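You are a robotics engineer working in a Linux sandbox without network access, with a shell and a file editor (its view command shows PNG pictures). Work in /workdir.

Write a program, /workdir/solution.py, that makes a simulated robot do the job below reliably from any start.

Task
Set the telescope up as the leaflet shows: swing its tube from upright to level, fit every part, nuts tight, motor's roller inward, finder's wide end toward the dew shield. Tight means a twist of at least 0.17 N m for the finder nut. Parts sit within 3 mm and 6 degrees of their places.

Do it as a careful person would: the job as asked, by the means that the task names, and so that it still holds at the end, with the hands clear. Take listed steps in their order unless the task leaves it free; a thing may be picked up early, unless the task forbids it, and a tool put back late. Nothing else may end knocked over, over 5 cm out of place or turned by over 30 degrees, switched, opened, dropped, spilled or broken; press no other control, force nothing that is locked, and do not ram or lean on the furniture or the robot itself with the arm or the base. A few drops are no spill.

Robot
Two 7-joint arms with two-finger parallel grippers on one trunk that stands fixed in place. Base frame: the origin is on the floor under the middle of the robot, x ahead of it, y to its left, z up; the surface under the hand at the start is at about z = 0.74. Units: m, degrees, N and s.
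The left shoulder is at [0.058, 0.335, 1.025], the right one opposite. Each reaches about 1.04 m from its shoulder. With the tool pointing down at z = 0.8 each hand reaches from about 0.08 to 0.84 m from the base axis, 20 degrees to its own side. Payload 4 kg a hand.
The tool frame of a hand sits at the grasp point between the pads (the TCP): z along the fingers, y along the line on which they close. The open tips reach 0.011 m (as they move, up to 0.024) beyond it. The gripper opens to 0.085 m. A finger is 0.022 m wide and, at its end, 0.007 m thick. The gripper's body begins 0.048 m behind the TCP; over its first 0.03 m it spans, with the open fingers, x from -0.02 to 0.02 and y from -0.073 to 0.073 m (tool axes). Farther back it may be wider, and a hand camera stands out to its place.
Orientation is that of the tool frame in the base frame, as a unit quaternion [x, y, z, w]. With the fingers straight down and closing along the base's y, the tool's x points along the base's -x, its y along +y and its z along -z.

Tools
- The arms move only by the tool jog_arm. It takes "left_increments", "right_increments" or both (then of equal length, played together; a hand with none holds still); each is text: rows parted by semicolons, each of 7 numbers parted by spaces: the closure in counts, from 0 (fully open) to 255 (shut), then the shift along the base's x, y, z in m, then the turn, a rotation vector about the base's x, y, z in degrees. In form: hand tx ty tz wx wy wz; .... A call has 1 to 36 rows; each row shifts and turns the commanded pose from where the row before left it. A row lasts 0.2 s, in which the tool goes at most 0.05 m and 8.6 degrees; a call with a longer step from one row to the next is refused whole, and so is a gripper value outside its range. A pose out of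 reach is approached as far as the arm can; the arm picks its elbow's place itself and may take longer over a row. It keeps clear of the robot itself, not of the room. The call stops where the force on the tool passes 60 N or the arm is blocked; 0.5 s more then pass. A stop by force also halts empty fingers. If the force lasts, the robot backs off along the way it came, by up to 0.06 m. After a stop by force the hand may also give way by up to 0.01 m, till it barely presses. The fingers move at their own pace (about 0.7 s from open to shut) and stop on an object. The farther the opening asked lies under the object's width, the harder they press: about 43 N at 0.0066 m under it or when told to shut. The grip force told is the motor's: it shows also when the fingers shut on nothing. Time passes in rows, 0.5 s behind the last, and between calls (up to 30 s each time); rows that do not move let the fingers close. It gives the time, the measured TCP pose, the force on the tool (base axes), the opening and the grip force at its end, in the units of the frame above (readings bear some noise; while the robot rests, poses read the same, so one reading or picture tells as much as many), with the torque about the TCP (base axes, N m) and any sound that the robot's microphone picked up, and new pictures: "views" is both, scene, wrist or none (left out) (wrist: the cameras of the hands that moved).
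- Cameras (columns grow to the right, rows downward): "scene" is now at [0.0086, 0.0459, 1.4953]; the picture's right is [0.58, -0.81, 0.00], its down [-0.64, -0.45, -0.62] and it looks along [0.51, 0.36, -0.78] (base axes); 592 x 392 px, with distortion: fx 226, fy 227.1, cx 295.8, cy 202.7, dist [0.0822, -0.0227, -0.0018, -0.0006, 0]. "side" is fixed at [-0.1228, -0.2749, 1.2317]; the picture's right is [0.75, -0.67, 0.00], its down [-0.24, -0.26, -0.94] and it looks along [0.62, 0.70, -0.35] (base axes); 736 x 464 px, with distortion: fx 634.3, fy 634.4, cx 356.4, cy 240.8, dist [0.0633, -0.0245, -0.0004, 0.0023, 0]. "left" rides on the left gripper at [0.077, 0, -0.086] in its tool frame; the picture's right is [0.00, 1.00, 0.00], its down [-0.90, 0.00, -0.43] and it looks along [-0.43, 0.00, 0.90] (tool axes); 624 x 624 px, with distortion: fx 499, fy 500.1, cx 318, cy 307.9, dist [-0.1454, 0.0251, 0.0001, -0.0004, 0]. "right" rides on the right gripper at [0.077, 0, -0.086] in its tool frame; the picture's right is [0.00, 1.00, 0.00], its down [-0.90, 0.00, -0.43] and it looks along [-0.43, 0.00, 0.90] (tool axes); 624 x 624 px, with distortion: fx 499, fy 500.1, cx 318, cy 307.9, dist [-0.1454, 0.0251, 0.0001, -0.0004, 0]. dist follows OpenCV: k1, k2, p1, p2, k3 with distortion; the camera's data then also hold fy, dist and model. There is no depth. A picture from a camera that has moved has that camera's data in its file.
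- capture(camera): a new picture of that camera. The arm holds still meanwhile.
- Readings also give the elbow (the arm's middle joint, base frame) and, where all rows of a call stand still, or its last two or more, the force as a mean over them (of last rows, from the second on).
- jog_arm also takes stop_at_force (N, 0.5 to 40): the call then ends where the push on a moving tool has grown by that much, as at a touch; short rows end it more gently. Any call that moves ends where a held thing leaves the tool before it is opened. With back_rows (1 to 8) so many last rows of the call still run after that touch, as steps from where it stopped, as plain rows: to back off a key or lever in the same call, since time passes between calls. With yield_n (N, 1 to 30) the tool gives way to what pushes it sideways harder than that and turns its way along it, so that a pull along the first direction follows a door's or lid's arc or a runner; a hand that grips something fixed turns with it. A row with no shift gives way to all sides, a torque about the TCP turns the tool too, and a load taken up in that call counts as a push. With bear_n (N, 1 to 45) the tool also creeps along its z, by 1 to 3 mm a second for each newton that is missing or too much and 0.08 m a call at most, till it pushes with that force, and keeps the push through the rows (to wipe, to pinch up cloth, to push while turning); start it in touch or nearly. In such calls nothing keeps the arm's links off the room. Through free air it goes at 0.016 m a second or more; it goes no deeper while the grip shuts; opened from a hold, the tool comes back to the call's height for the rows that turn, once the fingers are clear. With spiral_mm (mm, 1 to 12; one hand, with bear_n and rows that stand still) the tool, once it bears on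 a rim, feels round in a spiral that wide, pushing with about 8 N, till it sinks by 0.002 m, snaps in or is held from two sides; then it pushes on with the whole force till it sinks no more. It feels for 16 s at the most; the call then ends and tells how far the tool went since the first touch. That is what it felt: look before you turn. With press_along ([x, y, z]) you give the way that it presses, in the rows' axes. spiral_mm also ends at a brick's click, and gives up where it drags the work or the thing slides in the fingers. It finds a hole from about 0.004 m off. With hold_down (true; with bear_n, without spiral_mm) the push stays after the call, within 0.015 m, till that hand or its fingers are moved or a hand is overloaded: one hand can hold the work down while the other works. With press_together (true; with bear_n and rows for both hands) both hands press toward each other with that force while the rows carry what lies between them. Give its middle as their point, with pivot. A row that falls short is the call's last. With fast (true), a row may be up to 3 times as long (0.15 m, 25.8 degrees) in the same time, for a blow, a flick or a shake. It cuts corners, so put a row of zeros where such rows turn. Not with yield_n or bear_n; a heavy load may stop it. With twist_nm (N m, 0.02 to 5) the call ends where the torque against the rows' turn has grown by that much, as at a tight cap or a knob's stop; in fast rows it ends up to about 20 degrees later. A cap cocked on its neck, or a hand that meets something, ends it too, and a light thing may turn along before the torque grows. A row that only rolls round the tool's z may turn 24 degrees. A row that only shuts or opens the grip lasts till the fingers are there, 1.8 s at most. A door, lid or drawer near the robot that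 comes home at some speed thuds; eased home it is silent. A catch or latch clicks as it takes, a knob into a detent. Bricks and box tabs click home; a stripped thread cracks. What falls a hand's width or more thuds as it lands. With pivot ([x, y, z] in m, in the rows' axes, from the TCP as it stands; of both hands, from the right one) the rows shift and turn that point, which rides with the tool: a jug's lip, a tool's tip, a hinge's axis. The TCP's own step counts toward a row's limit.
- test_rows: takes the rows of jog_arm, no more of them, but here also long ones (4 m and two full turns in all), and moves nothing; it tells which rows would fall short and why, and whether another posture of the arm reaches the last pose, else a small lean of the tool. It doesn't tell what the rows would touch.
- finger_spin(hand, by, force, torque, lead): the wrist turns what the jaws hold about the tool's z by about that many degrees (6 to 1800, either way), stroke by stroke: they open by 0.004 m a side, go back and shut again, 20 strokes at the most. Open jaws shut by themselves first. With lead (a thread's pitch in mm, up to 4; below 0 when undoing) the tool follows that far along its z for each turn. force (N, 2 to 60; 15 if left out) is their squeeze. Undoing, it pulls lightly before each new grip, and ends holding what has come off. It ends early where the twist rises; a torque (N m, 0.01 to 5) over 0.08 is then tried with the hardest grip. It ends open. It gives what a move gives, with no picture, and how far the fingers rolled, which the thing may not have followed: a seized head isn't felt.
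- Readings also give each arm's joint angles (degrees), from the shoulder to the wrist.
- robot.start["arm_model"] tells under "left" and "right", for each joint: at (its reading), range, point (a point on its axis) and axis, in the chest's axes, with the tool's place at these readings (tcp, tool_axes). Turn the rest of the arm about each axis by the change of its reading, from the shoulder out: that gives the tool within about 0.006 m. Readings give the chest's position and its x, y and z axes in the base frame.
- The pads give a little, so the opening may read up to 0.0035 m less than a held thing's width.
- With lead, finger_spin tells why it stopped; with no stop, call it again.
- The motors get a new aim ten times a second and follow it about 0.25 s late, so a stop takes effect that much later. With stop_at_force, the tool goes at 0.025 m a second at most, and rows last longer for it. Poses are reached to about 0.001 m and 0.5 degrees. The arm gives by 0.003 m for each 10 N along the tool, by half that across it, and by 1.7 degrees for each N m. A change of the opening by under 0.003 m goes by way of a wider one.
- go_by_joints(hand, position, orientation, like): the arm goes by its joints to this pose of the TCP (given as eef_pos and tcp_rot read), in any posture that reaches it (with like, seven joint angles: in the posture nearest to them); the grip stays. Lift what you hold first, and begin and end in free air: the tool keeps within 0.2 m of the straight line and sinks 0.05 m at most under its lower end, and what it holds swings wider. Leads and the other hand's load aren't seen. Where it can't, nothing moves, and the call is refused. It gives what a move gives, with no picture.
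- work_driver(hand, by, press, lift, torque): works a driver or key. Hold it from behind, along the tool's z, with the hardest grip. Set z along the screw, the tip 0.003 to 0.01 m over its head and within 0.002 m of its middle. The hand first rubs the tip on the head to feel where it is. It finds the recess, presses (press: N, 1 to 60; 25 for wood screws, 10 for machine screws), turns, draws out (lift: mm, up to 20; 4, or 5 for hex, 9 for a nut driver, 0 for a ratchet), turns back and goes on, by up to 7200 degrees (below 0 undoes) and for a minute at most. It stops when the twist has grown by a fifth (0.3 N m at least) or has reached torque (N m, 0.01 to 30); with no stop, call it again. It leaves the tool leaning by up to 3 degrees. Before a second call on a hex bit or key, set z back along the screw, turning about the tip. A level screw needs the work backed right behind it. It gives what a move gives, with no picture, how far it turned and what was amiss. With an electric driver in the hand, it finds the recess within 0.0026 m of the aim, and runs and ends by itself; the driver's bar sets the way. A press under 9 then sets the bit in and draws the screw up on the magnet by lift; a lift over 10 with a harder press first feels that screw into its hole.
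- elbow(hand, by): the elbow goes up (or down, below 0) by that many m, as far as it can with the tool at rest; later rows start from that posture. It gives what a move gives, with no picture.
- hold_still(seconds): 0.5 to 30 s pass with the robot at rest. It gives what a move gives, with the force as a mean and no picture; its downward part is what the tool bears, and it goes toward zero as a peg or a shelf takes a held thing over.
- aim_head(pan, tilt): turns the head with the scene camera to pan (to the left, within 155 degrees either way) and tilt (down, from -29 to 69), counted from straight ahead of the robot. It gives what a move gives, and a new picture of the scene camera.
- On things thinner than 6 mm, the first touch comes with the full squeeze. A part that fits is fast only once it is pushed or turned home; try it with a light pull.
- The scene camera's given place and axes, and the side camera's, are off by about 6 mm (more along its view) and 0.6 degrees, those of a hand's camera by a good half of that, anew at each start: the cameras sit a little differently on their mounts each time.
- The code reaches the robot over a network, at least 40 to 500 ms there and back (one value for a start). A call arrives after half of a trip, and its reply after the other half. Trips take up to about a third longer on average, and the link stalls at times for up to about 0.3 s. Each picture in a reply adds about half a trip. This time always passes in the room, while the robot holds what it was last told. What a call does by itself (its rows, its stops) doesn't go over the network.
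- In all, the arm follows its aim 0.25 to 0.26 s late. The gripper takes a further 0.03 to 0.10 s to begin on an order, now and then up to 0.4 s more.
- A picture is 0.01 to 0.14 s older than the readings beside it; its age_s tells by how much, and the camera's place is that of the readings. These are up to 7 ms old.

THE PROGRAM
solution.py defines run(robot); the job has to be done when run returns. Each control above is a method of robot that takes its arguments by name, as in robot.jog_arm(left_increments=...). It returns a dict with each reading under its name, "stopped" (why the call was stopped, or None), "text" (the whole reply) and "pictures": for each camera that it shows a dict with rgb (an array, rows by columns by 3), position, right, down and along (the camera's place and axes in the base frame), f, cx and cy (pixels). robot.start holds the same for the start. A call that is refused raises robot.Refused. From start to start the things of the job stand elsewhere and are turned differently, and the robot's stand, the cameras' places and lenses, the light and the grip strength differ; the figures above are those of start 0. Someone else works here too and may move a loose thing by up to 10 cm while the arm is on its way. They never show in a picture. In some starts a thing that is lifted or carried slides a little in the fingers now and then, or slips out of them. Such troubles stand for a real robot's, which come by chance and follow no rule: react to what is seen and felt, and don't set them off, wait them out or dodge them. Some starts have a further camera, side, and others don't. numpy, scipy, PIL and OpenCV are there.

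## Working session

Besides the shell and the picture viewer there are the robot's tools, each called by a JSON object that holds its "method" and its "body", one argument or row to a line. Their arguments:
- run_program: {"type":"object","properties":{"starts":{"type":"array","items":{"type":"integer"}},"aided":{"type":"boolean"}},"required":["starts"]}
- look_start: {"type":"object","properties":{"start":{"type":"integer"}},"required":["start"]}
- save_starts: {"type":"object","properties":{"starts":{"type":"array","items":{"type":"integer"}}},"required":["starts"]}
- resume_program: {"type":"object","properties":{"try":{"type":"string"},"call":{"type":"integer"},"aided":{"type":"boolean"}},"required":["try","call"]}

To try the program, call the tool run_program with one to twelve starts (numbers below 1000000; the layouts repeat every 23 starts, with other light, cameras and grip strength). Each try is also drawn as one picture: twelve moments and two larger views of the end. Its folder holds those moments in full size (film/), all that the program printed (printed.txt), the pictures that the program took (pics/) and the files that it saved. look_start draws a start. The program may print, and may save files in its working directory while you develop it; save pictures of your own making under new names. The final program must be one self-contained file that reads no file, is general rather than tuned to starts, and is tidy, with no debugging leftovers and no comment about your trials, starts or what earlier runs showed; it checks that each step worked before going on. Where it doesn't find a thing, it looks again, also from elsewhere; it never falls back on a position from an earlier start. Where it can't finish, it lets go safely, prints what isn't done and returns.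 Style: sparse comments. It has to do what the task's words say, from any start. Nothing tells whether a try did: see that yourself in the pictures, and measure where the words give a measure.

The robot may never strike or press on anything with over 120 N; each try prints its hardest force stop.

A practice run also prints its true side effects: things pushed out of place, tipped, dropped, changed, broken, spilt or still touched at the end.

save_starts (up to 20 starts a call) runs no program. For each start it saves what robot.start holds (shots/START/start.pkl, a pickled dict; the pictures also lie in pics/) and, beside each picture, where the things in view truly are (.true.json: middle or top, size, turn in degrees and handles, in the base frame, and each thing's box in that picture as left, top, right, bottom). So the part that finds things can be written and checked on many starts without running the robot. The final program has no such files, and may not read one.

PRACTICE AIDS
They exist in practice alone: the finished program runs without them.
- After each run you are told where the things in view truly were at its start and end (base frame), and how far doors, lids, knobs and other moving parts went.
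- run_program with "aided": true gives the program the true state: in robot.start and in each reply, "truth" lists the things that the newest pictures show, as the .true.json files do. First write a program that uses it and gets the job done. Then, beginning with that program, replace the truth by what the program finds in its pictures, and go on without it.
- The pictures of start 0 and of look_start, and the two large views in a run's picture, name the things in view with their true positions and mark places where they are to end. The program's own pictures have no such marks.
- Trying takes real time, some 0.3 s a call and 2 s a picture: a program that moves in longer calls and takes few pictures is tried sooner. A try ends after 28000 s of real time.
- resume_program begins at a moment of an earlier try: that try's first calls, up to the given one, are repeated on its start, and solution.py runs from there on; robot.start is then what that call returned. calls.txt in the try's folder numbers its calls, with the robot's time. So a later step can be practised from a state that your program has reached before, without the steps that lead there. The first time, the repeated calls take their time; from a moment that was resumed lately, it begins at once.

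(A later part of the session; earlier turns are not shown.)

```bash
cd /workdir; cat src/f_scene.py src/g_plan.py
```

```text
# ---------------------------------------------------------------- the parts and the scene

def turns_about(axis, count):
    return [frame(turn(axis, 360 * i / count)) for i in range(count)]


class Grip:
    """A place of the tool in a part's frame, with the finger tips some mm past the spot."""

    def __init__(self, spot, across, toward, width, cost=0.0, past=8):
        self.width, self.cost = width * MM, cost
        self.pose = frame(np.column_stack([np.cross(across, toward), across, toward]),
                          np.array(spot) * MM - toward * (finger_tip(self.width) - past * MM))


def grips(spots, across, width, cost=0.0, flips=(1,), toward=-Z, most=60, past=8):
    """Grips at the spots, the best first, pitched about the closing line by up to `most` degrees."""
    return [Grip(spot, flip * across, turn(across, pitch) @ toward, width, cost + 0.3 * rank + min((pitch / 30) ** 2, 4), past)
            for rank, spot in enumerate(spots) for flip in flips for pitch in range(-most, most + 1, 12)]


def heights(*zs):
    return [(0, 0, z) for z in zs]


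class Part:
    """turns: what leaves it the same; rests: the ways it can lie; entry: how deep it goes into its seat, in mm."""

    def __init__(self, name, shape, paint, turns, rests, grips, on_tube, seat, entry, way=-Z):
        self.name, self.shape, self.paint, self.turns, self.rests = name, shape, paint, turns, rests
        self.grips = sorted(grips, key=lambda grip: grip.cost)
        self.on_tube, self.seat, self.entry, self.way = on_tube, seat, entry * MM, way
        self.pose, self.fitted = None, False

    @property
    def middle(self):
        return apply(self.pose, self.shape.middle)

    def same_pose(self, A, B, distance, degrees):
        centre = frame(None, self.shape.middle)
        return any(close(A @ T @ centre, B @ centre, distance, degrees) for T in self.turns)


def make_parts():
    """The parts in the leaflet's order."""
    once, twice, round_z, both = turns_about(Z, 1), turns_about(Z, 2), turns_about(Z, 24), (1, -1)
    up, on_end, on_side, over = np.eye(3), turn(Y, 90), turn(X, 90), turn(X, 180)

    def lens(name, shape, height, width, on_tube, seat):
        holds = grips(heights(height - 16, height - 11), Y, width) + grips(heights(height - 26), Y, width, 1, most=180)
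        return Part(name, shape, shape.paints[1], round_z, [up, on_end, over], holds, on_tube, seat, 22.5)

    def nut(side):
        holds = grips(heights(10.5, 12.5), Y, 25) + grips(heights(9.3), Y, 25, 1, most=180, past=3)
        return Part('finder nut', NUT, 'brass', round_z, [up, on_end, over], holds, True, shift(0, side * STUD, RAIL + 6), 12.3)

    rolled = [grip for roll in (-45, -25, 25, 45)
              for grip in grips([(-24, 0, 32)], turn(X, roll) @ Y, 20.4, 1 + (roll / 30) ** 2, both, turn(X, roll) @ -Z, 36)]
    return [
        Part('keypad', KEYPAD, 'white', twice, [up, on_end, on_side, over],
             grips([(0, 0, 17), (18, 0, 19.5), (24, 0, 19.5)], Y, 40, 0, both)
             + grips([(22, 0, 10)], Y, 40, 2, both, most=180, past=1) + grips(heights(10), X, 70, 2, most=180, past=1),
             False, shift(*KEYPAD_TRAY, PLATE), 6.5),
        Part('battery pack', BATTERY, 'yellow', twice, [up, on_end, on_side, over],
             grips([(0, 0, 24), (14, 0, 24)], Y, 34, 0, both) + grips(heights(24), X, 58, 1)
             + grips(heights(17), X, 58, 2, most=180) + grips([(12, 0, 17)], Y, 34, 2, both, most=180),
             False, shift(*BATTERY_TRAY, PLATE), 8.7),
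        lens('blue eyepiece', eyepiece(58, 'blue'), 58, 36, False, shift(*BLUE_CUP, 20)),
        lens('green eyepiece', eyepiece(52, 'green'), 52, 36, False, shift(*GREEN_CUP, 20)),
        Part('roller motor', MOTOR, 'black', once, [up, turn(Y, -90)],
             grips(heights(27, 33), Y, 42, 0, both) + grips(heights(40), X, 38, 2, both, most=24),
             False, shift(*MOTOR_TRAY, MOTOR_FLOOR), 7.6),
        Part('dew shield', DEW_SHIELD, 'black', turns_about(X, 24), [up, on_end], grips([(0, 0, -4)], Y, 58.6, 0, both),
             True, shift(0, FLANGE - 30, 0) @ frame(turn(Z, 90)), FLANGE - CELL_END, Y),
        Part('counterweight', COUNTERWEIGHT, 'steel', round_z, [up, on_end], grips(heights(13, 16), Y, 32),
             True, shift(0, PEG, PEG_FOOT), 28),
        Part('finder bracket', BRACKET, 'orange', twice, [up, on_side, over],
             grips(heights(19, 23), Y, 17) + grips(heights(19, 23), X, 27, 0.5) + grips(heights(19), X, 27, 2, most=180, past=3),
             True, shift(0, 0, RAIL) @ frame(turn(Z, 90)), 18.1),
        nut(-1), nut(1),
        Part('finder scope', FINDER, 'white', once, [up, turn(X, 76), turn(X, -76)],
             grips([(0, 0, 32), (-24, 0, 32)], Y, 20.4, 0, both) + rolled,
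             True, shift(0, 0, RAIL + 6) @ frame(turn(Z, -90)), 23),
        lens('barlow lens', BARLOW, 60, 39.4, True, shift(0, DIAGONAL, 22.2)),
        lens('red eyepiece', eyepiece(66, 'red'), 66, 36, True, shift(0, DIAGONAL, 60.2))]


def tube_pose(stand, swing):
    return stand @ shift(*PIVOT) @ frame(turn(X, swing - 90))


class Scene:
    """What is known of where things are. swing is the tube's angle from upright, in degrees."""

    def __init__(self):
        self.stand = self.ground = self.leaflet = None
        self.swing = 0.0
        self.parts = make_parts()

    @property
    def tube(self):
        return tube_pose(self.stand, self.swing)

    def seat(self, part):
        return (self.tube if part.on_tube else self.stand) @ part.seat

    def way_in(self, part):
        return (self.tube if part.on_tube else self.stand)[:3, :3] @ part.way

    def move_stand(self, stand, swing):
        old = self.stand, self.tube
        self.stand, self.swing = stand, swing
        for part in self.parts:
            if part.fitted:
                part.pose = (self.stand, self.tube)[part.on_tube] @ inv(old[part.on_tube]) @ part.pose

    def floor(self, P):
        """The height of the table, the board or the stand's plate under the points."""
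        board, plate = np.abs(apply(inv(self.ground @ shift(-45, 0, 0)), P)), np.abs(apply(inv(self.stand), P))
        return self.ground[2, 3] + MM * (BOARD_TOP * ((board[:, 0] < 0.16) & (board[:, 1] < 0.36)) - BOARD_TOP
                                         + PLATE * ((plate[:, 0] < 0.09) & (plate[:, 1] < 0.16)))

    def slope_near(self, point, reach):
        """The way down over an edge within this reach of the point, or None."""
        ways = np.array([T[:3, 0] for T in turns_about(Z, 16)])
        heights = self.floor(point + (reach + 4 * MM) * ways)
        return unit((heights.mean() - heights) @ ways) if np.ptp(heights) > MM else None

    def laid(self, shape, R, point):
        """The shape turned by R and let down with its middle over the point."""
        T = frame(R, point - R @ shape.middle)
        P = apply(T, shape.points)
        sunk = self.floor(P) - P[:, 2]
        lift = min(sunk.max(), np.percentile(sunk[P[:, 2] < P[:, 2].min() + 3 * MM], 50) + 4 * MM)
        return moved(T, lift * Z)

    def fixtures(self):
        if self.stand is None:
            return []
        return [(STAND, self.stand), (TUBE, self.tube)] + [(LEAFLET, self.leaflet)] * (self.leaflet is not None)

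    def things(self, without=None):
        return self.fixtures() + [(p.shape, p.pose) for p in self.parts if p.pose is not None and p is not without]

    def obstacles(self, without=None):
        room = [(BOARD, self.ground), (ROOM, self.ground)] if self.ground is not None else []
        return self.things(without) + room + [(TRUNK, np.eye(4))]


# ---------------------------------------------------------------- planning

class Body:
    """The arm as balls, with its fingers at some opening and perhaps a load (shape, pose in the tool)."""

    def __init__(self, kinematics, width, load=None):
        self.kinematics = kinematics
        _, self.points, self.radii = hand_at(int(round(np.clip(width, 0, 0.085) / MM)))
        if load:
            self.points = np.vstack([self.points, apply(load[1], load[0].points)])
            self.radii = np.r_[self.radii, np.zeros(len(load[0].points))]

    def gap(self, T, obstacles, q=None, cap=0.04):
        P = apply(T, self.points)
        for shape, pose in obstacles:
            cap = shape.clearance(pose, P, self.radii, cap)
        return cap if q is None else self.link_gap(q, obstacles, cap)

    def link_gap(self, q, obstacles, cap=0.04):
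        joints = self.kinematics.chain(q[None])[0][0]
        P = np.vstack([np.linspace(joints[2], joints[3], 4), np.linspace(joints[3], joints[5], 10)])
        for shape, pose in obstacles:
            if shape is not TRUNK:
                cap = shape.clearance(pose, P, np.full(len(P), 0.055), cap)
        return cap


def joint_line(a, b, step):
    return np.linspace(a, b, 2 + int(np.abs(b - a).max() / step))


def route(body, start, goal, obstacles, clutter):
    """Legs (posture, whether the tool goes straight) that keep clear of obstacles and above the clutter, or None."""
    kinematics = body.kinematics
    ends = kinematics.chain(np.array([start, goal]))[2]
    groups = [(group, margin, np.array([body.gap(T, group, q) for T, q in zip(ends, (start, goal))]))
              for group, margin in ((obstacles, 0.028), (clutter, 0.0))]

    def clear(a, b):
        Q = np.unique(joint_line(a, b, 0.035), axis=0)
        tools = kinematics.chain(Q)[2]
        for i in np.argsort(np.arange(len(Q)) % 6, kind='stable'):
            away = np.array([np.linalg.norm(difference(tools[i], T) * [1, 1, 1, 0.05, 0.05, 0.05]) for T in ends])
            if any(body.gap(tools[i], group, Q[i]) < min(margin, (gaps - 2 * MM + 0.5 * away).min())
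                   for group, margin, gaps in groups):
                return False
        return True

    def clear_straight(end, q):
        T, needed = kinematics.chain(q[None])[2][0], min(groups[0][2][end] - 2.5 * MM, 8 * MM)
        line = np.linspace(ends[end], T, 2 + int(np.linalg.norm(T[:3, 3] - ends[end][:3, 3]) / 0.01))
        return all(body.gap(pose, obstacles, cap=0.01) > needed for pose in line)

    nodes, straight = [start, goal], {}
    for end, q in enumerate((start, goal, (start + goal) / 2)):
        for posture, shifted in postures_above(kinematics, q):
            if clear(posture, posture):
                if shifted and end < 2:
                    straight[(end, len(nodes))] = straight[(len(nodes), end)] = end, posture
                nodes.append(posture)
    nodes, checked = np.array(nodes), set()
    lengths = np.abs(nodes[:, None] - nodes).max(2) + 0.3 * np.linalg.norm(nodes[:, None] - nodes, axis=2) + 0.4
    for leg in straight:
        lengths[leg] *= 0.4
    while len(checked) < 200:
        previous, path = dijkstra(lengths, indices=1, return_predecessors=True)[1], [0]
        if previous[0] < 0:
            break
        while path[-1] != 1:
            path.append(previous[path[-1]])
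        legs = list(zip(path, path[1:]))
        for leg in [leg for leg in legs if leg not in checked]:
            checked.add(leg)
            if not (clear_straight(*straight[leg]) if leg in straight else clear(*nodes[list(leg)])):
                lengths[leg] = lengths[leg[::-1]] = 0
                break
        else:
            return [(q, (a, b) in straight) for a, b in legs
                    for q in ([nodes[b]] if (a, b) in straight else straight_legs(kinematics, nodes[a], nodes[b]))]
    return None


def postures_above(kinematics, q):
    """Postures higher than q or farther back, and whether the tool is merely shifted in them."""
    T = kinematics.chain(q[None])[2][0]
    inward, back = unit((kinematics.shoulder - T[:3, 3]) * [1, 1, 0]), -T[:3, 2]
    moves = [0.06 * Z, 0.14 * Z, 0.24 * Z, 0.07 * back, 0.14 * back, 0.1 * (Z + inward), 0.2 * (Z + 0.6 * inward),
             0.06 * Z - 0.1 * X]
    lifts = ((0.15, 0), (0.3, 0.15), (0.3, -0.1), (0.5, 0.3), (0.5, 0), (0.75, 0.45), (0.75, 0.1), (1.0, 0.5))
    shifted = [kinematics.near(moved(T, move), q) for move in moves]
    raised = [np.clip(q + [0, -lean, 0, fold, 0, lean - fold, 0], *kinematics.limits.T) for lean, fold in lifts]
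    return [(posture, True) for posture in shifted if posture is not None] + [(posture, False) for posture in raised]


def straight_legs(kinematics, a, b):
    """Postures from a to b between which the tool neither bows far out nor sags."""
    P = kinematics.chain(np.linspace(a, b, 11))[2][:, :3, 3]
    bow = np.linalg.norm(P - np.linspace(P[0], P[-1], 11), axis=1).max()
    if bow < 0.13 and P[:, 2].min() > P[[0, -1], 2].min() - 0.025:
        return [b]
    return straight_legs(kinematics, a, (a + b) / 2) + straight_legs(kinematics, (a + b) / 2, b)


def viewpoints(camera, shoulder, target, distance, toward):
    """(cost, tool pose) from which the hand camera looks at the target from about this direction."""
    outward = unit((target - shoulder) * [1, 1, 0])
    directions = [toward] + [turn(Z, swing) @ turn(np.cross(outward, Z), lean) @ Z
                             for lean in (15, 30, 45) for swing in range(0, 360, 45)] + [Z]
    for direction, roll, farther in itertools.product(directions, (0, -45, 45, -90, 90, 180), (1, 1.15, 1.3)):
        along = -unit(direction)
        right = unit(np.cross(turn(Z, roll) @ -outward, along))
        pose = frame(np.column_stack([right, np.cross(along, right), along]), target - along * distance * farther)
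        yield angle_between(direction, toward) / 15 + abs(roll) / 180 + 5 * (farther - 1), pose @ inv(camera)
```

```bash
cd /workdir; cat src/h_find.py src/k_robot.py src/m_ways.py
```

```text
# ---------------------------------------------------------------- finding things by paint and outline

# Relative to the wood: lightness, redness and blueness, then their spreads.
PAINTS = {
    'wood': [(0, -0.01, 0, 0.29, 0.04, 0.04), (-0.7, -0.02, 0.03, 0.35, 0.05, 0.07)],
    'slate': [(-0.97, -0.22, 0.41, 0.39, 0.04, 0.1), (-0.51, -0.23, 0.45, 0.22, 0.04, 0.04)],
    'black': [(-0.8, -0.2, 0.43, 0.25, 0.04, 0.05), (-1.25, -0.17, 0.39, 0.39, 0.05, 0.11)],
    'white': [(0.46, -0.16, 0.2, 0.25, 0.04, 0.05), (0, -0.14, 0.2, 0.25, 0.04, 0.07)],
    'paper': [(0.2, -0.15, 0.2, 0.35, 0.04, 0.07), (-0.5, -0.17, 0.33, 0.4, 0.05, 0.1)],
    'steel': [(0.34, -0.16, 0.2, 0.28, 0.04, 0.05), (-0.1, -0.18, 0.15, 0.28, 0.04, 0.06)],
    'brass': [(-0.65, 0.07, -0.68, 0.27, 0.06, 0.15), (-0.1, 0.03, -0.53, 0.25, 0.04, 0.09), (0.5, -0.1, -0.2, 0.2, 0.06, 0.2)],
    'orange': [(-0.1, 0.4, -0.24, 0.25, 0.07, 0.12), (-0.53, 0.47, -0.43, 0.43, 0.09, 0.27)],
    'yellow': [(-0.17, -0.03, -1.1, 0.3, 0.05, 0.4)],
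    'red': [(-0.6, 0.8, 0.13, 0.3, 0.2, 0.09)],
    'green': [(-0.7, -0.75, -0.2, 0.35, 0.2, 0.09)],
    'blue': [(-0.5, -0.46, 0.92, 0.35, 0.15, 0.18)],
    'glass': [(-1.11, -0.31, 0.77, 0.44, 0.08, 0.16)]}
LAYERS = [*PAINTS, 'foreign', 'none']


def likelihoods(view):
    """At half size, how well each paint explains each pixel. The camera's colours are judged by the wood."""
    rgb = cv2.resize(view.rgb, None, fx=0.5, fy=0.5, interpolation=cv2.INTER_AREA).astype(np.float32) + 0.5
    red, blue = rgb[..., 0] / rgb[..., 1], rgb[..., 2] / rgb[..., 1]
    wooden = (red > 1.03) & (red < 1.5) & (blue > 0.48) & (blue < 0.88) & (red > 1.3 * blue) & (rgb[..., 1] > 40)
    if wooden.mean() > 0.3 or not view.mount.woods:
        view.mount.woods.append(np.median(rgb[wooden | ~wooden.any()], 0))
    q = np.log((rgb / np.median(view.mount.woods, 0) + 0.08) / 1.08).transpose(2, 0, 1)
    light = q.mean(0)
    features = light, q[0] - q[1] + 0.05 * light, q[2] - q[1] - 0.2 * light
    return np.array([sum((1 + sum(((f - m) / s) ** 2 for f, m, s in zip(features, c, c[3:])) / 6) ** -4.5 / np.prod(c[3:]).item()
                         for c in clusters) / len(clusters) for clusters in PAINTS.values()], np.float32)


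class Look:
    """A view with, per paint, how much better it explains each pixel than the things known to be there (-1 to 1)."""

    def __init__(self, view, things):
        self.view, self.things = view, things
        like = likelihoods(view)
        height, width = like.shape[1:]
        uv = np.stack(np.meshgrid(np.arange(2, view.size[0], 6), np.arange(2, view.size[1], 6)), -1)
        rays = view.rays(uv.reshape(-1, 2))
        nearest, expected = np.full(len(rays), np.inf), np.full(len(rays), 'wood', 'U8')
        for shape, T in things + view.fingers:
            depth, index, _ = shape.cast(T, view.eye, rays)
            expected, nearest = np.where(depth < nearest, shape.paints[index], expected), np.minimum(depth, nearest)
        known, hidden = like[0], np.zeros((height, width), bool)
        for paint in set(expected) - {'wood', 'hole'}:
            mask = cv2.dilate((expected == paint).reshape(uv.shape[:2]).astype(np.uint8), np.ones((3, 3)))
            mask = cv2.resize(mask, (width, height), interpolation=cv2.INTER_NEAREST) > 0
            if paint in ('paper', 'hand', 'wall'):
                hidden |= mask
            else:
                known = np.maximum(known, like[LAYERS.index(paint)] * mask)
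        self.layers = np.concatenate([np.clip(np.log((like + 0.1) / (known + 1)) / 2.5, -1, 1),
                                      [-1 / (1 + known / 3), 0 * known]]) * ~hidden
        self.layers[:, [0, -1]] = self.layers[:, :, [0, -1]] = 0

    def read(self, layers, uv):
        u, v = np.clip((uv / 2 + 0.25).astype(int), 0, np.array(self.layers.shape[:0:-1]) - 1).T
        return self.layers[layers, v.T, u.T]

    def shows(self, point, reach):
        around = point + 0.6 * min(reach, 0.04) * np.array([0 * Z, X, -X, Y, -Y])
        return self.view.sees(around, self.things).mean() > 0.7

    def match(self, shape, T, offsets):
        """For the shape at T plus each offset: the area that agrees in paint, and the area compared."""
        eye, middle, n = self.view.eye, apply(T, shape.middle), 28
        step = 2.3 * shape.reach / n
        grid = (np.indices((n, n)).reshape(2, -1).T - (n - 1) / 2) * step @ align(Z, middle - eye)[:, :2].T + middle
        rays = unit(grid - eye)
        _, index, normal = shape.cast(T, eye, rays)
        paints = shape.paints[index]
        mirrors = (paints == 'steel') & (rays[:, 2] - 2 * (rays * normal).sum(1) * normal[:, 2] < 0.15)
        rim = (cv2.dilate((index >= 0).reshape(n, n).astype(np.uint8), np.ones((5, 5))).ravel() > 0) & (index < 0)
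        own = (index >= 0) & ~mirrors & (paints != 'hole')
        layers = np.array([LAYERS.index(p) if p in LAYERS else LAYERS.index('foreign') for p in shape.paints])[index]
        moves = self.view.project(middle + offsets) - self.view.project(middle)
        values = self.read(layers[own | rim], self.view.project(grid[own | rim]) + moves[:, None])
        return values @ np.where(own, 1, 0.5)[own | rim] * step ** 2, own.sum() * step ** 2


def paint_peaks(looks, paint, points, size, count):
    """The places, among a grid of points 5 mm apart, where the looks show most of a paint."""
    total, weight = np.zeros(points.shape[:2]), np.full(points.shape[:2], 0.2)
    for look in looks:
        seen = look.view.sees(points[::3, ::3].reshape(-1, 3), look.things).reshape(points[::3, ::3].shape[:2])
        seen = np.kron(seen, np.ones((3, 3)))[:len(points), :points.shape[1]]
        total += seen * np.maximum(look.read(LAYERS.index(paint), look.view.project(points)), 0)
        weight += seen
    amount = cv2.GaussianBlur(total / weight, (0, 0), size / (5 * MM))
    peaks = (amount == cv2.dilate(amount, np.ones((7, 7)))) & (amount > max(0.03, 0.15 * amount.max()))
    return points[peaks][np.argsort(-amount[peaks])[:count]]


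def level_grid(xs, ys, z):
    return np.stack([*np.meshgrid(np.arange(*xs, 5), np.arange(*ys, 5)), ], -1) @ np.eye(2, 3) * MM + z * MM * Z


def best_matches(looks, shape, poses, step=4 * MM):
    """(agreeing area, its share, pose) for each pose at its best shift on the level, the best first."""
    offsets = (np.indices((11, 11)).reshape(2, -1).T - 5) * step @ np.eye(2, 3)
    found = []
    for T in poses:
        agreeing, compared = (sum(column) / len(looks) for column in zip(*[look.match(shape, T, offsets) for look in looks]))
        found.append((agreeing.max(), agreeing.max() / (compared + 1e-9), moved(T, offsets[agreeing.argmax()])))
    return sorted(found, key=lambda f: -f[0])


def nearest_looks(looks, point, reach, count=4):
    looks = [look for look in looks if look.shows(point, reach)]
    return sorted(looks, key=lambda look: np.linalg.norm(look.view.eye - point))[:count]


def paint_share(looks, shape, T):
    agreeing, compared = (sum(column) for column in zip(*[look.match(shape, T, np.zeros((1, 3))) for look in looks]))
    return agreeing[0] / (compared + 1e-9)


def refined(views, shape, T, spread, sigmas, blockers, axes=None):
    """The pose T fitted to the views' edges, free to shift and turn about its middle by about the spread."""
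    centre = frame(axes, apply(T, shape.middle))
    local = inv(centre) @ T
    place = lambda x, view: [(shape, centre @ nudged(np.eye(4), x) @ local)]
    return place(fit(views, place, spread, sigmas, blockers), None)[0][1]


class Sighting:
    """A pose of a shape, with how well paint and edges bear it out."""

    def __init__(self, looks, shape, pose):
        self.pose = pose
        self.paint = paint_share(looks, shape, pose)
        self.edges = edge_support([look.view for look in looks], shape, pose, looks[0].things)[0]
        self.score = self.paint + self.edges


def resting_poses(scene, part, point):
    """The ways in which the part may lie with its middle over the point."""
    shape, poses = part.shape, []
    downhill = scene.slope_near(point, shape.reach)
    for rest in part.rests:
        period = 360 / sum(angle_between(rest @ T[:3, :3] @ rest.T @ Z, Z) < 1 for T in part.turns)
        yaws = np.arange(0, period, np.clip(0.55 / shape.reach, 10, 24)) if period > 20 else [0]
        for yaw in yaws:
            poses.append(scene.laid(shape, turn(Z, yaw) @ rest, point))
    for lean in (18, 36, 52) if downhill is not None and shape.reach < 0.025 else ():
        poses.append(scene.laid(shape, turn(np.cross(Z, downhill), lean), point))
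    return poses


def settled(scene, part, looks, T):
    """A sighting of the part from a rough pose on the table."""
    shape, views = part.shape, [look.view for look in looks]
    middle = apply(T, shape.middle)
    T = scene.laid(shape, T[:3, :3], middle)
    height, lean = (4 * MM, 0.2) if scene.slope_near(middle, shape.reach) is not None else (1.5 * MM, 0.015)
    lean = max(lean, 0.15 * (T[2, 2] < 0.95))
    pixel = min(np.linalg.norm(view.eye - middle) / view.f[0] for view in views)
    sigmas = np.geomspace(max(3 * MM / pixel, 3), 1, 5)
    return Sighting(looks, shape, refined(views, shape, T, [6 * MM, 6 * MM, height, lean, lean, 0.2], sigmas, looks[0].things))


def sightings(scene, part, looks):
    """Where the looks may show the part, the likeliest first."""
    shape = part.shape
    points = apply(scene.ground, level_grid((-260, 330), (-570, 590), 1.3 * shape.middle[2] / MM + 30 * (shape is DEW_SHIELD)))
    rough = []
    for peak in paint_peaks(looks, part.paint, points, shape.reach / 2.5, 5):
        near = nearest_looks(looks, peak, shape.reach)
        if near:
            matches = best_matches(near[:3], shape, resting_poses(scene, part, peak))
            unlike = [m for m in matches if not part.same_pose(m[2], matches[0][2], 1, 40)]
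            rough += [(area, T, near) for area, share, T in matches[:1] + unlike[:1] if share > 0.12]
    rough.sort(key=lambda r: -r[0])
    return sorted((settled(scene, part, near, T) for _, T, near in rough[:6]), key=lambda s: -s.score)


# ---------------------------------------------------------------- moving and looking

class Mover:
    def __init__(self, robot):
        self.arm, self.scene = Arm(robot), Scene()
        self.kinematics = self.arm.kinematics
        self.held = None

    def body(self, width=None):
        load = self.held and (self.held.part.shape, self.held.pose)
        return Body(self.kinematics, self.arm.width if width is None else width, load)

    def make_room(self):
        """Raises both hands and swings the right arm out of the way."""
        reading = self.arm.reading
        left, right = np.array(reading['left_eef_pos']), np.array(reading['right_eef_pos'])
        self.arm.call('jog_arm', **{f'{side}_increments': ';'.join([f'0 0 0 {max(0, 1.19 - p[2]) / 8:.5f} 0 0 0'] * 8)
                                    for side, p in (('left', left), ('right', right))})
        out = right - self.kinematics.shoulder * [1, -1, 1]
        step = (-25 - np.degrees(np.arctan2(out[1], out[0]))) / 20
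        path = np.array([turn(Z, step * i) @ out for i in range(21)])
        rows = [f'0 {dx:.5f} {dy:.5f} 0 0 0 {step:.3f}' for dx, dy, _ in np.diff(path, axis=0)]
        if self.arm.call('jog_arm', right_increments=';'.join(rows)):
            raise Trouble('the right arm could not be moved aside')

    def path_to(self, q):
        clutter = [(CLUTTER, shift(550, 400, 1070) if self.scene.ground is None else self.scene.ground)]
        return route(self.body(), self.arm.joints, q, self.scene.obstacles(self.held and self.held.part), clutter)

    def travel(self, T, q, path=None):
        """Goes through free air to the pose T, in the posture q."""
        path = path or self.path_to(q)
        if path is None:
            raise Trouble('there is no free way')
        poses = self.kinematics.chain(np.array([posture for posture, _ in path]))[2]
        for (posture, straight), pose in zip(path, [*poses[:-1], T]):
            stopped = self.arm.follow([pose], pace=0.025) if straight else self.arm.swing_to(pose, posture)
            self.check_load()
            if stopped or not close(pose, self.arm.tool, 0.01, 3):
                raise Trouble(f'the arm did not get through: {stopped}')
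            if np.abs(self.arm.joints - posture).max() > 0.4: log('drift', np.degrees(posture), np.degrees(self.arm.joints - posture))  #DEV

    def check_load(self):
        if self.held and self.arm.width < self.held.width - 6 * MM:
            part, self.held = self.held.part, None
            part.pose = self.scene.laid(part.shape, np.eye(3), self.arm.tool[:3, 3])
            raise Dropped(f'the {part.name} slipped out of the fingers')

    def move(self, poses, **options):
        stopped = self.feel(poses, **options)
        if stopped:
            raise Trouble(f'the arm was stopped: {stopped}')

    def feel(self, poses, **options):
        """Like move, but returns why it was stopped."""
        stopped = self.arm.follow(poses, **options)
        self.check_load()
        return stopped

    def look_at(self, target, distance, toward=Z, without=None):
        """Takes a picture of the target from the best place within reach; None if there is none."""
        obstacles, blockers, body = self.scene.obstacles(), self.scene.things(without), self.body()
        places = sorted(viewpoints(self.arm.camera, self.kinematics.shoulder, target, distance, toward), key=lambda c: c[0])
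        ranked = []
        for cost, T in places:
            if ranked and cost > min(c for c, _, _ in ranked) + 0.6:
                break
            eye = (T @ self.arm.camera)[:3, 3]
            ray = unit(target - eye)[None]
            if any(shape.cast(pose, eye, ray)[0][0] < np.linalg.norm(target - eye) - 0.03 for shape, pose in blockers):
                continue
            for q in self.kinematics.postures(T)[:1]:
                if body.gap(T, obstacles, q) > 0.028:
                    ranked.append((cost + self.kinematics.strain(q) + 0.15 * np.abs(q - self.arm.joints).max(), T, q))
        for _, T, q in sorted(ranked, key=lambda c: c[0])[:4]:
            path = self.path_to(q)
            if path:
                self.travel(T, q, path)
                return self.arm.view()
        return None


# ---------------------------------------------------------------- ways to take and to put a part

BACK, LIFT, HOVER = 0.085, 0.06, 0.03


class Way:
    """A way for the tool to a pose: from the pose `before`, which it reaches in the posture `joints`."""

    def __init__(self, cost, pose, before, joints, opening):
        self.cost, self.pose, self.before, self.joints, self.opening = cost, pose, before, joints, opening


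def backed(T, distance):
    return moved(T, -distance * T[:3, 2])


def lean_of(T):
    return angle_between(T[:3, 2], -Z)


def cheapest(ways):
    return min(filter(None, ways), key=lambda way: way.cost, default=None)


def passage(kinematics, poses, obstacles, body):
    """(strain, first posture) of the easiest way to pass through the poses, or None."""
    for first in kinematics.postures(poses[0])[:3]:
        Q = [first]
        for T in poses[1:]:
            Q.append(kinematics.near(T, Q[-1]))
            if Q[-1] is None:
                break
        else:
            if all(body.link_gap(q, obstacles) > 0.02 for q in Q[::2]):
                return kinematics.strain(np.array(Q)).max(), first
    return None


def least_gap(stops, obstacles, needed):
    gap = 8 * MM
    for body, T in stops:
        gap = body.gap(T, obstacles, cap=gap)
        if gap < needed:
            break
    return gap


def way_to_take(kinematics, scene, part, T, width):
    """The way to close the fingers on the part at the tool pose T, or None."""
    if lean_of(T) > 64 or abs(T[2, 1]) > 0.72:
        return None
    obstacles, shut = scene.obstacles(part), Body(kinematics, width)
    for spare, cost in ((0.024, 0), (0.012, 0.5)):
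        opening = min(width + spare, 0.085)
        body = Body(kinematics, opening)
        stops = [(shut, T), (body, T), (body, backed(T, 0.025)), (body, backed(T, 0.055)), (body, backed(T, BACK)),
                 (shut, moved(T, LIFT * Z))]
        gap = least_gap(stops, obstacles, 1.5 * MM)
        if gap > 1.5 * MM and least_gap(stops[1:3], [(part.shape, part.pose)], 2 * MM) > 2 * MM:
            found = passage(kinematics, [backed(T, BACK), T, moved(T, LIFT * Z)], obstacles, body)
            cost += (lean_of(T) / 40) ** 2 + 2 * abs(T[2, 1]) + 1 - gap / (8 * MM)
            return found and Way(cost + found[0], T, backed(T, BACK), found[1], opening)
    return None


def way_to_put(kinematics, scene, part, goal, hold, width, way, entry):
    """The way to bring the part, held at `hold` in the tool, along `way` to the goal and to leave it; or None."""
    T = goal @ inv(hold)
    if lean_of(T) > 64:
        return None
    obstacles, before = scene.obstacles(part), moved(T, -way * (entry + HOVER))
    shut, body = Body(kinematics, width), Body(kinematics, width + 0.010)
    stops = [(shut, T), (body, T), (shut, moved(T, -way * entry)), (body, backed(T, 0.03)), (body, backed(T, BACK)),
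             (Body(kinematics, width, (part.shape, hold)), before)]
    gap = least_gap(stops, obstacles, 1.5 * MM)
    found = gap > 1.5 * MM and passage(kinematics, [before, T, backed(T, BACK)], obstacles, body)
    return found and Way(found[0] + 1 - gap / (8 * MM), T, before, found[1], width + 0.010) or None


def way_to_seat(kinematics, scene, part, hold, width):
    seat, way = scene.seat(part), scene.way_in(part)
    return cheapest(way_to_put(kinematics, scene, part, seat @ T, hold, width, way, part.entry) for T in part.turns)


def free_spots(scene, part, near, count):
    """Level places on the board or the table with room round them, the best first."""
    P = apply(scene.ground, level_grid((-170, 200), (-480, 480), 0)[::4, ::4].reshape(-1, 3))
    P[:, 2] = scene.floor(P)
    room = np.full(len(P), 0.11 + part.shape.reach)
    for shape, T in scene.things(part) + [(CRADLES, scene.ground)]:
        room = np.minimum(room, cKDTree(apply(T, shape.points)[:, :2]).query(P[:, :2])[0])
    cost, spots = np.linalg.norm(P - near, axis=1) - 4 * room, []
    for i in np.argsort(cost):
        if (len(spots) < count and room[i] > part.shape.reach + 0.025 and P[i, 2] < scene.ground[2, 3] + MM
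                and scene.slope_near(P[i], part.shape.reach + 0.012) is None
                and all(np.linalg.norm(P[i] - spot) > 0.07 for spot in spots)):
            spots.append(P[i])
    return spots


def way_to_rest(kinematics, scene, part, hold, width, rest, spots):
    """The way to set the held part down on a free spot, lying as `rest` says."""
    own = [T[:3, :3] for T in part.turns]
    own = max(own, key=lambda R: -(rest @ R @ hold[:3, :3].T)[2, 2] - abs((rest @ R @ hold[:3, :3].T)[2, 1]))
    for spot in spots:
        goals = [scene.laid(part.shape, T[:3, :3] @ rest @ own, spot) for T in turns_about(Z, 12)]
        way = cheapest(way_to_put(kinematics, scene, part, goal, hold, width, -Z, 0) for goal in goals)
        if way:
            return way
    return None


def best_grip(kinematics, scene, part, onward):
    """(grip, way to take the part) that costs least together with the way onward(grip); None if there is none."""
    best, least = None, np.inf
    for grip in part.grips:
        if grip.cost + 0.25 > least:
            break
        take = cheapest(way_to_take(kinematics, scene, part, part.pose @ T @ grip.pose, grip.width) for T in part.turns)
        put = take and grip.cost + take.cost < least and onward(grip)
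        if put and grip.cost + take.cost + put.cost < least:
            best, least = (grip, take), grip.cost + take.cost + put.cost
    return best


def way_to_swing(kinematics, scene):
    """The way to grip the tube's front end from which the hand can follow it down to level."""
    width, ways = 50.4 * MM, []
    obstacles = [thing for thing in scene.obstacles() if thing[0] is not TUBE]
    shut, body = Body(kinematics, width), Body(kinematics, width + 0.024)
    tubes = [tube_pose(scene.stand, swing) for swing in np.linspace(scene.swing, 90, 7)]
    for roll, pitch in itertools.product(range(0, 360, 15), (-75, -60, -45, -30, 30, 45, 60, 75)):
        across = turn(Y, roll) @ X
        grip = Grip((0, -142, 0), across, turn(across, pitch) @ Y, width / MM, 0).pose
        arc = [tube @ grip for tube in tubes]
        poses = [backed(arc[0], 0.06)] + arc + [backed(arc[-1], 0.06)]
        if max(map(lean_of, arc)) < 85 and body.gap(grip, [(TUBE, np.eye(4))]) > 3 * MM and shut.gap(grip, [(TUBE, np.eye(4))]) > -2 * MM:
            found = passage(kinematics, poses, obstacles, body)
            if found and least_gap([(body, T) for T in poses], obstacles, 7 * MM) > 7 * MM:
                ways.append(Way(found[0] + (max(map(lean_of, arc)) / 60) ** 2, arc[0], poses[0], found[1], width + 0.024))
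    return cheapest(ways)


def way_to_spin(kinematics, scene, nut):
    """The way to hold the nut on its stud with the tool's z along the stud."""
    hold = inv(Grip((0, 0, 13), Y, -Z, 25).pose)
    return cheapest(way_to_put(kinematics, scene, nut, scene.seat(nut) @ T, hold, 25 * MM, scene.way_in(nut), nut.entry)
                    for T in turns_about(Z, 4))
```

```bash
cd /workdir; cat src/n_seek.py src/p_hands.py src/r_job.py dev/run_aid.py dev/log.py dev/build.py dev/lay.py dev/lg.sh
```

```text
# ---------------------------------------------------------------- keeping track of things

class Seeker(Mover):
    def blockers(self, without=None):
        if not self.held:
            return self.scene.things(without)
        return self.scene.things(self.held.part) + [(self.held.part.shape, self.arm.tool @ self.held.pose)]

    def calibrate(self, views):
        """Fits the stand and the camera's mount together."""
        scene, mount = self.scene, self.arm.mount

        def place(x, view):
            stand = view.pose @ inv(view.pose @ nudged(np.eye(4), x[5:])) @ nudged(scene.stand, np.r_[x[:3], 0, 0, x[3]])
            return [(STAND, stand), (TUBE, tube_pose(stand, scene.swing + x[4]))]

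        x = fit(views, place, [0.01, 0.01, 0.005, 0.05, 2] + [0.004] * 3 + [0.008] * 3, (8, 5, 3, 2, 1.3, 1))
        mount.pose = mount.pose @ nudged(np.eye(4), x[5:])
        scene.move_stand(nudged(scene.stand, np.r_[x[:3], 0, 0, x[3]]), scene.swing + x[4])
        scene.ground = scene.stand
        log('calibrated', x * 1000)  #DEV

    def study_stand(self, views):
        scene = self.scene

        def place(x, view):
            stand = nudged(scene.stand, np.r_[x[:3], 0, 0, x[3]])
            return [(STAND, stand), (TUBE, tube_pose(stand, scene.swing + x[4]))]

        others = [thing for thing in self.blockers() if thing[0] not in (STAND, TUBE)]
        x = fit(views, place, [2 * MM, 2 * MM, 0.01 * MM, 0.005, 1], (4, 3, 2, 1.5), others)
        x[4] *= abs(x[4]) > 1.5
        scene.move_stand(nudged(scene.stand, np.r_[x[:3], 0, 0, x[3]]), scene.swing + x[4])
        log('  stand', x * [1000, 1000, 1000, 57.3, 1], 'swing', scene.swing, 'support', *[edge_support(views, *thing, self.blockers(), 2)[0] for thing in scene.fixtures()[:2]])  #DEV

    def confirm(self, part, wander=True):
        view = self.arm.view()
        before = part.pose
        part.pose = refined([view], part.shape, part.pose, [4 * MM, 4 * MM, 0.5 * MM, 0.02, 0.02, 0.1], (12, 8, 5, 3, 2, 1.5), self.scene.things(part))
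        log('  confirm', mmdeg(difference(part.pose, before)), edge_support([view], part.shape, part.pose, self.scene.things(part), 2)[0])  #DEV
        return True


# ---------------------------------------------------------------- taking and putting

SHUT = 255


class Held:
    def __init__(self, part, pose, width):
        self.part, self.pose, self.width = part, pose, width


class Handler(Seeker):
    def take(self, part, onward):
        """Picks the part up with a grip from which onward(hold, width) finds a way; False if there is no such grip."""
        for _ in range(5):
            best = best_grip(self.kinematics, self.scene, part, lambda grip: onward(inv(grip.pose), grip.width))
            if best is None:
                return False
            (grip, way), planned = best, part.pose
            log('take', part.name, 'grip', grip.cost, 'way', way.cost, 'lean', lean_of(way.pose), 'q', np.degrees(way.joints))  #DEV
            self.arm.set_grip(closure(way.opening))
            self.travel(way.before, way.joints)
            in_part = inv(planned) @ way.pose
            if self.close_in(part, in_part):
                self.grasp(part, grip.width)
                return True
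        raise Trouble(f'the hand did not get to the {part.name}')

    def close_in(self, part, in_part):
        """Brings the open fingers round the part; False if it turns out to lie elsewhere."""
        planned = part.pose
        if not self.confirm(part) or not part.same_pose(planned, part.pose, 6 * MM, 12):
            return False
        T = part.pose @ in_part
        self.move([backed(T, BACK)])
        touched = self.feel([T], stop_at_force=5)
        planned = part.pose
        if touched or not self.confirm(part, wander=False) or not part.same_pose(planned, part.pose, 5 * MM, 12):
            log('  not at the part', touched)  #DEV
            self.move([backed(self.arm.aim, BACK)])
            self.confirm(part)
            return False
        sideways = (part.pose @ in_part)[:3, 3] - T[:3, 3]
        if np.linalg.norm(sideways[:2]) > 0.7 * MM:
            self.feel([moved(T, sideways * [1, 1, 0])], stop_at_force=5)
        return True

    def grasp(self, part, width):
        hold = inv(self.arm.aim) @ part.pose
        self.arm.set_grip(SHUT)
        log('  shut', self.arm.width * 1000, 'of', width * 1000, 'force', self.arm.force)  #DEV
        if not -5 * MM < self.arm.width - width < 3 * MM:
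            self.let_go(width + 0.02)
            raise Trouble(f'the fingers did not close on the {part.name} as they should')
        self.held = Held(part, hold, self.arm.width)
        self.move([moved(self.arm.aim, 0.012 * Z)], pace=0.006)
        self.move([moved(self.arm.aim, (LIFT - 0.012) * Z)], pace=0.02)
        self.study_hold(self.arm.view())

    def let_go(self, opening):
        if self.held:
            self.held.part.pose, self.held = self.arm.tool @ self.held.pose, None
        self.arm.set_grip(closure(opening))
        self.move([backed(self.arm.aim, 0.03)], stop_at_force=8)
        self.move([backed(self.arm.aim, BACK - 0.03)], pace=0.03)

    def study_hold(self, view):
        """Finds from the picture how the part sits in the fingers."""
        held, spread = self.held, [4 * MM, 0.6 * MM, 4 * MM, 0.02, 0.12, 0.02]
        shape, tool = held.part.shape, view.tool
        pose = refined([view], shape, tool @ held.pose, spread, (12, 8, 5, 3, 2, 1.5), [], tool[:3, :3])
        support = edge_support([view], shape, pose, sigma=2)[0]
        log('  hold', mmdeg(difference(inv(tool) @ pose, held.pose)), 'support', support)  #DEV
        held.pose = inv(tool) @ pose

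    def bring(self, way):
        """Carries the held part to where the way begins."""
        self.travel(way.before, way.joints)
        view = self.arm.view()
        self.study_hold(view)
        return view

    def set_down(self, way):
        part, goal = self.held.part, way.pose @ self.held.pose
        self.bring(way)
        T = goal @ inv(self.held.pose)
        self.move([moved(T, 0.015 * Z)], pace=0.02)
        self.feel([moved(T, -4 * MM * Z)], stop_at_force=4)
        self.let_go(way.opening)
        self.confirm(part)

    def steer(self, T):
        """Takes out what the tool falls short of T, as far as small steps do."""
        for _ in range(2):
            error = T[:3, 3] - self.arm.tool[:3, 3]
            log('  steer', error * 1000, level=2)  #DEV
            if np.linalg.norm(error) < 0.7 * MM:
                break
            self.feel([moved(self.arm.aim, 0.7 * error)], stop_at_force=5)

    def line_up(self, way):
        """Holds the part just before its seat; returns the tool's pose for the seated part."""
        part, scene = self.held.part, self.scene
        own = inv(scene.seat(part)) @ way.pose @ self.held.pose
        self.study_stand([self.bring(way)])
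        T = scene.seat(part) @ own @ inv(self.held.pose)
        self.move([moved(T, -scene.way_in(part) * (part.entry + 0.012))], pace=0.02)
        view = self.arm.view()
        self.study_hold(view)
        self.study_stand([view])
        T = scene.seat(part) @ own @ inv(self.held.pose)
        before = moved(T, -scene.way_in(part) * (part.entry + 0.003))
        self.feel([before], stop_at_force=5)
        self.steer(before)
        return T

    def insert(self, way, short):
        part = self.held.part
        T, inward = self.line_up(way), self.scene.way_in(part)
        lacking = lambda: (T[:3, 3] - self.arm.tool[:3, 3]) @ inward - short
        touched = self.feel([moved(self.arm.aim, inward * (lacking() + 4 * MM))], pace=0.003, stop_at_force=3.5)
        log('  in: lacking', lacking() * 1000, touched, 'force', self.arm.force, 'off', mmdeg(difference(self.arm.tool, T)))  #DEV
        if lacking() > 2.5 * MM:
            self.arm.call('jog_arm', left_increments=';'.join([f'{SHUT} 0 0 0 0 0 0'] * 4), bear_n=6, spiral_mm=3, press_along=inward.tolist())
            log('  spiral: lacking', lacking() * 1000, 'force', self.arm.force, 'off', mmdeg(difference(self.arm.tool, T)), said(self.arm)[60:])  #DEV
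        self.let_go(way.opening)


# ---------------------------------------------------------------- the job

class Job(Handler):
    def swing_tube(self):
        scene, arm = self.scene, self.arm
        way = way_to_swing(self.kinematics, scene)
        if way is None:
            raise Trouble('the tube is out of reach')
        in_tube = inv(scene.tube) @ way.pose
        log('swing', way.cost, in_tube[:3, 2], in_tube[:3, 1])  #DEV
        arm.set_grip(closure(way.opening))
        self.travel(way.before, way.joints)
        self.study_stand([arm.view()])
        self.move([backed(scene.tube @ in_tube, 0.06)])
        self.move([scene.tube @ in_tube], stop_at_force=6)
        arm.set_grip(SHUT)
        log('  shut', arm.width * 1000, arm.force)  #DEV
        for swing in [*range(10, 81, 10), 88, 93]:
            stopped = arm.follow([tube_pose(scene.stand, (swing + scene.swing) / 2) @ in_tube, tube_pose(scene.stand, swing) @ in_tube], rest=2, stop_at_force=12)
            scene.swing = swing
            if stopped:
                break
        scene.swing = 90
        self.let_go(way.opening)
        self.study_stand([arm.view()])

    def tighten(self, nut):
        arm, scene = self.arm, self.scene
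        way = way_to_spin(self.kinematics, scene, nut)
        arm.set_grip(closure(way.opening))
        self.travel(way.before, way.joints)
        height = (nut.pose[:3, 3] - scene.seat(nut)[:3, 3]) @ -scene.way_in(nut)
        T = backed(way.pose, height)
        self.move([T], stop_at_force=5)
        self.steer(T)
        for _ in range(6):
            arm.call('finger_spin', hand='left', by=1800, lead=1.0, torque=0.24)
            log('  spin', mmdeg(difference(arm.tool, way.pose))[:3], 'torque', np.array(arm.reading['left_torque']) * 10, said(arm))  #DEV
            if 'stopped' in arm.reading['text']:
                break
        nut.pose = scene.seat(nut)
        self.let_go(way.opening)

    def fit_part(self, part):
        kinematics, scene = self.kinematics, self.scene
        to_seat = lambda hold, width: way_to_seat(kinematics, scene, part, hold, width)
        if not self.take(part, to_seat):
            raise Trouble('no grip')
        way = to_seat(self.held.pose, self.held.width + MM)
        if way is None:
            raise Trouble('no way')
        self.insert(way, 6.2 * MM * (part.shape is NUT))
        if part.shape is NUT:
            self.tighten(part)
        view = self.arm.view()
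        part.pose = refined([view], part.shape, part.pose, [2 * MM] * 3 + [0.03] * 3, (8, 5, 3, 2, 1.5), scene.things(part))
        part.fitted = True
        self.study_stand([view])
        log(part.name, 'seated', (part.middle - apply(scene.seat(part), part.shape.middle)) * 1000, angle_between(part.pose[:3, 2], scene.seat(part)[:3, 2]), edge_support([view], part.shape, part.pose, scene.things(part), 2)[0], level=0)  #DEV
def run(robot):
    job = Job(robot); arm, scene = job.arm, job.scene; CLOCK[0] = arm
    T = list(robot.start['truth'])
    for t in T:
        if t['name'] == 'telescope tube': stand = frame(None, np.array(t['pivot']) - [0.04, 0, 0.2])
    job.make_room()
    scene.stand = scene.ground = stand; scene.leaflet = stand @ shift(268, 343, -9)
    seen = {}
    def note():
        for t in robot.capture(camera='scene').get('truth', []) + T: seen.setdefault((t['name'], tuple(np.round(t['centre'], 2))), t)
    note(); T = list(seen.values())
    for p in scene.parts:
        t = next((t for t in T if t['name'] == p.name), None)
        T.remove(t)
        R = turn(Z, 90) if p.name == 'dew shield' else turn(Z, t['yaw'] + 90 * (p.name in ('keypad', 'battery pack', 'roller motor')))
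        p.pose = frame(R, np.array(t['centre']) - R @ p.shape.middle)
    P = lambda *p: apply(stand, np.array(p) * MM)
    views = [job.look_at(t, d, unit(w)) for t, d, w in ((P(-30, -50, 50), 0.33, (-0.4, -0.6, 1)), (P(-110, -110, 0), 0.45, Z), (P(-110, 330, 0), 0.45, Z), (P(130, 100, 0), 0.45, Z), (P(-20, 50, 90), 0.33, (-0.45, 0.7, 1)), (P(-48, 110, 20), 0.22, (-0.6, 0.7, 1)), (P(-48, -90, 30), 0.22, (-0.2, -0.7, 1)))]
    views = [v for v in views if v]
    job.calibrate(views)
    for p in scene.parts:
        if p.name in ('roller motor', 'finder scope'):
            c = [refined(views, p.shape, frame(turn(Z, a) @ p.pose[:3, :3], p.middle - turn(Z, a) @ p.pose[:3, :3] @ p.shape.middle), [3 * MM] * 3 + [.01, .01, .1], (4, 2, 1), []) for a in (0, 90, 180, 270)]
            L = nearest_looks([Look(v, scene.things(p)) for v in views], p.middle, p.shape.reach)
            if L: p.pose = max(c, key=lambda T: Sighting(L, p.shape, T).score)
    for i, p in enumerate(scene.parts):
        try:
            if i == 4: job.swing_tube()
            job.fit_part(p)
        except Trouble as e:
            log(p.name, 'TROUBLE', e, level=0)
            if job.held: break


import time as _time, io as _io
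LOGS = []; CLOCK = [None]
def _fmt(a):
    if isinstance(a, np.ndarray): return '[' + ' '.join(f'{v:.1f}' for v in a.ravel()) + ']'
    if isinstance(a, (float, np.floating)): return f'{a:.3g}'
    return str(a).replace('(left hand): the force on the tool changed by as much as was asked; the commanded pose now lies on the row\'s line, as far along as the tool got','F')
def log(*args, level=1):
    t = CLOCK[0].reading.get('time_s', 0) if CLOCK[0] else 0
    line = f'{t:5.0f} ' + '  ' * level + ' '.join(_fmt(a) for a in args)
    LOGS.append(line)
    try:
        with open('log.txt', 'a') as f: f.write(line + '\n')
    except Exception: pass
    if level == 0: print(line)
def mmdeg(x): return np.r_[x[:3] * 1000, np.degrees(x[3:])]
def said(arm): return ' | '.join(l for l in arm.reading['text'].splitlines() if not l.startswith(('left_', 'right_', 'time', 'chest', 'head', 'truth')))[:500]
import sys,glob
args=[a for a in sys.argv[1:] if a!='final']; final='final' in sys.argv
files=sorted(glob.glob('/workdir/src/[a-y]_*.py'))
src=''.join(open(f).read() for f in files)
LOG=open('/workdir/dev/log.py').read()
open('/workdir/dev/lib.py','w').write("import os; os.environ['OMP_NUM_THREADS']=os.environ['OPENBLAS_NUM_THREADS']='1'\n"+src+LOG)
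if final: src=''.join(l for l in src.splitlines(True) if '#DEV' not in l)
else: src+=LOG
open('/workdir/solution.py','w').write(src+''.join('\n\n'+open(f).read() for f in args))
"""layouts from truth"""
import json,glob,pickle,sys
sys.path.insert(0,'/workdir/dev')
from lib import *
def truth(s):
    T={}
    for f in sorted(glob.glob(f'/workdir/shots/{s%23}/pics/*.true.json')):
        for t in json.load(open(f))['things']: T[(t['name'],tuple(t['centre']))]=t
    return list(T.values())
def start(s): return pickle.load(open(f'/workdir/shots/{s}/start.pkl','rb'))
def stand_of(T):
    for t in T:
        if t['name']=='telescope tube': return frame(None,np.array(t['pivot'])-[0.04,0,0.2])
        if t['name']=='telescope stand': return frame(None,[*t['centre'][:2],0.749])
def part_pose(p,t):
    yaw=t['yaw']+(90 if p.name in('keypad','battery pack','roller motor') else 0)
    R=turn(Z,yaw)
    if p.name=='dew shield': R=turn(Z,90)
    elif t['tilt']>60: R=R@p.rests[1]
    return frame(R,np.array(t['centre'])-R@p.shape.middle)
def fill(scene,T):
    scene.stand=scene.ground=stand_of(T); scene.leaflet=scene.stand@shift(268,343,-9)
    T=list(T)
    for p in scene.parts:
        t=next((t for t in T if t['name']==p.name),None)
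        if t: T.remove(t); p.pose=part_pose(p,t); p.truth=t
def lines(v,items,scale=1.5,rot=False,im=None,col=(0,255,0),step=0.004):
    if im is None: im=cv2.resize((255*np.clip(v.rgb[...,::-1]/255.*1.2,0,1)**0.85).astype('uint8'),None,fx=scale,fy=scale,interpolation=cv2.INTER_CUBIC)
    for sh,T in items:
        P=apply(T,sh.edges(apply(inv(T),v.eye),step)[0]); P=P[v.sees(P,[(sh,T)])]
        P=P[(apply(inv(v.pose),P)[:,2]>0.03)]
        for u in v.project(P): cv2.circle(im,tuple(np.round(((u+0.5)*scale-0.5)*16).astype(int)),9,col,-1,cv2.LINE_AA,4)
    return cv2.rotate(im,cv2.ROTATE_180) if rot else im
def show(ims,cols=None,out='/tmp/a.png'):
    cols=cols or len(ims); rows=[]
    for i in range(0,len(ims),cols):
        r=ims[i:i+cols]; H=max(x.shape[0] for x in r)
        rows.append(np.hstack([cv2.copyMakeBorder(x,0,H-x.shape[0],0,4,0) for x in r]))
    W=max(r.shape[1] for r in rows)
    cv2.imwrite(out,np.vstack([cv2.copyMakeBorder(r,0,4,0,W-r.shape[1],0) for r in rows]))
NOM=frame(Rotation.from_matrix(np.array([[0,1,0],[-0.9022,0,-0.4313],[-0.4313,0,0.9022]]).T).as_matrix(),[0.077,0,-0.0864])
def load_view(png,mount,width=0.085):
    p=json.load(open(png[:-4]+'.json')); p['rgb']=cv2.imread(png)[...,::-1]
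    v=View(p,mount)
    if 'left' in png.split('/')[-1]:
        v.tool=v.given@inv(NOM); v.fingers=[(hand_shape(width),v.tool)]
    v.name=png
    return v
def run_views(folder,mount):
    return [load_view(f,mount) for f in sorted(glob.glob(folder+'/pics/*_left.png'))]
def log_views(folder,mount):
    import re
    W=[float(l.split()[-1]) for l in open(folder+'/log.txt') if re.search(r'\bpic \d+ w',l)]
    F=sorted(glob.glob(folder+'/pics/*_left.png'))
    F=F[len(F)-len(W):] if len(F)>len(W) else F
    return [None]+[load_view(f,mount,w) for f,w in zip(F,W)]
#!/bin/bash
# usage: lg.sh folder pattern
grep -E "$2" /workdir/runs/$1/log.txt | sed 's/support //; s/  */ /g; s/; the commanded pose is now the measured one//' | cut -c1-${3:-260}
```

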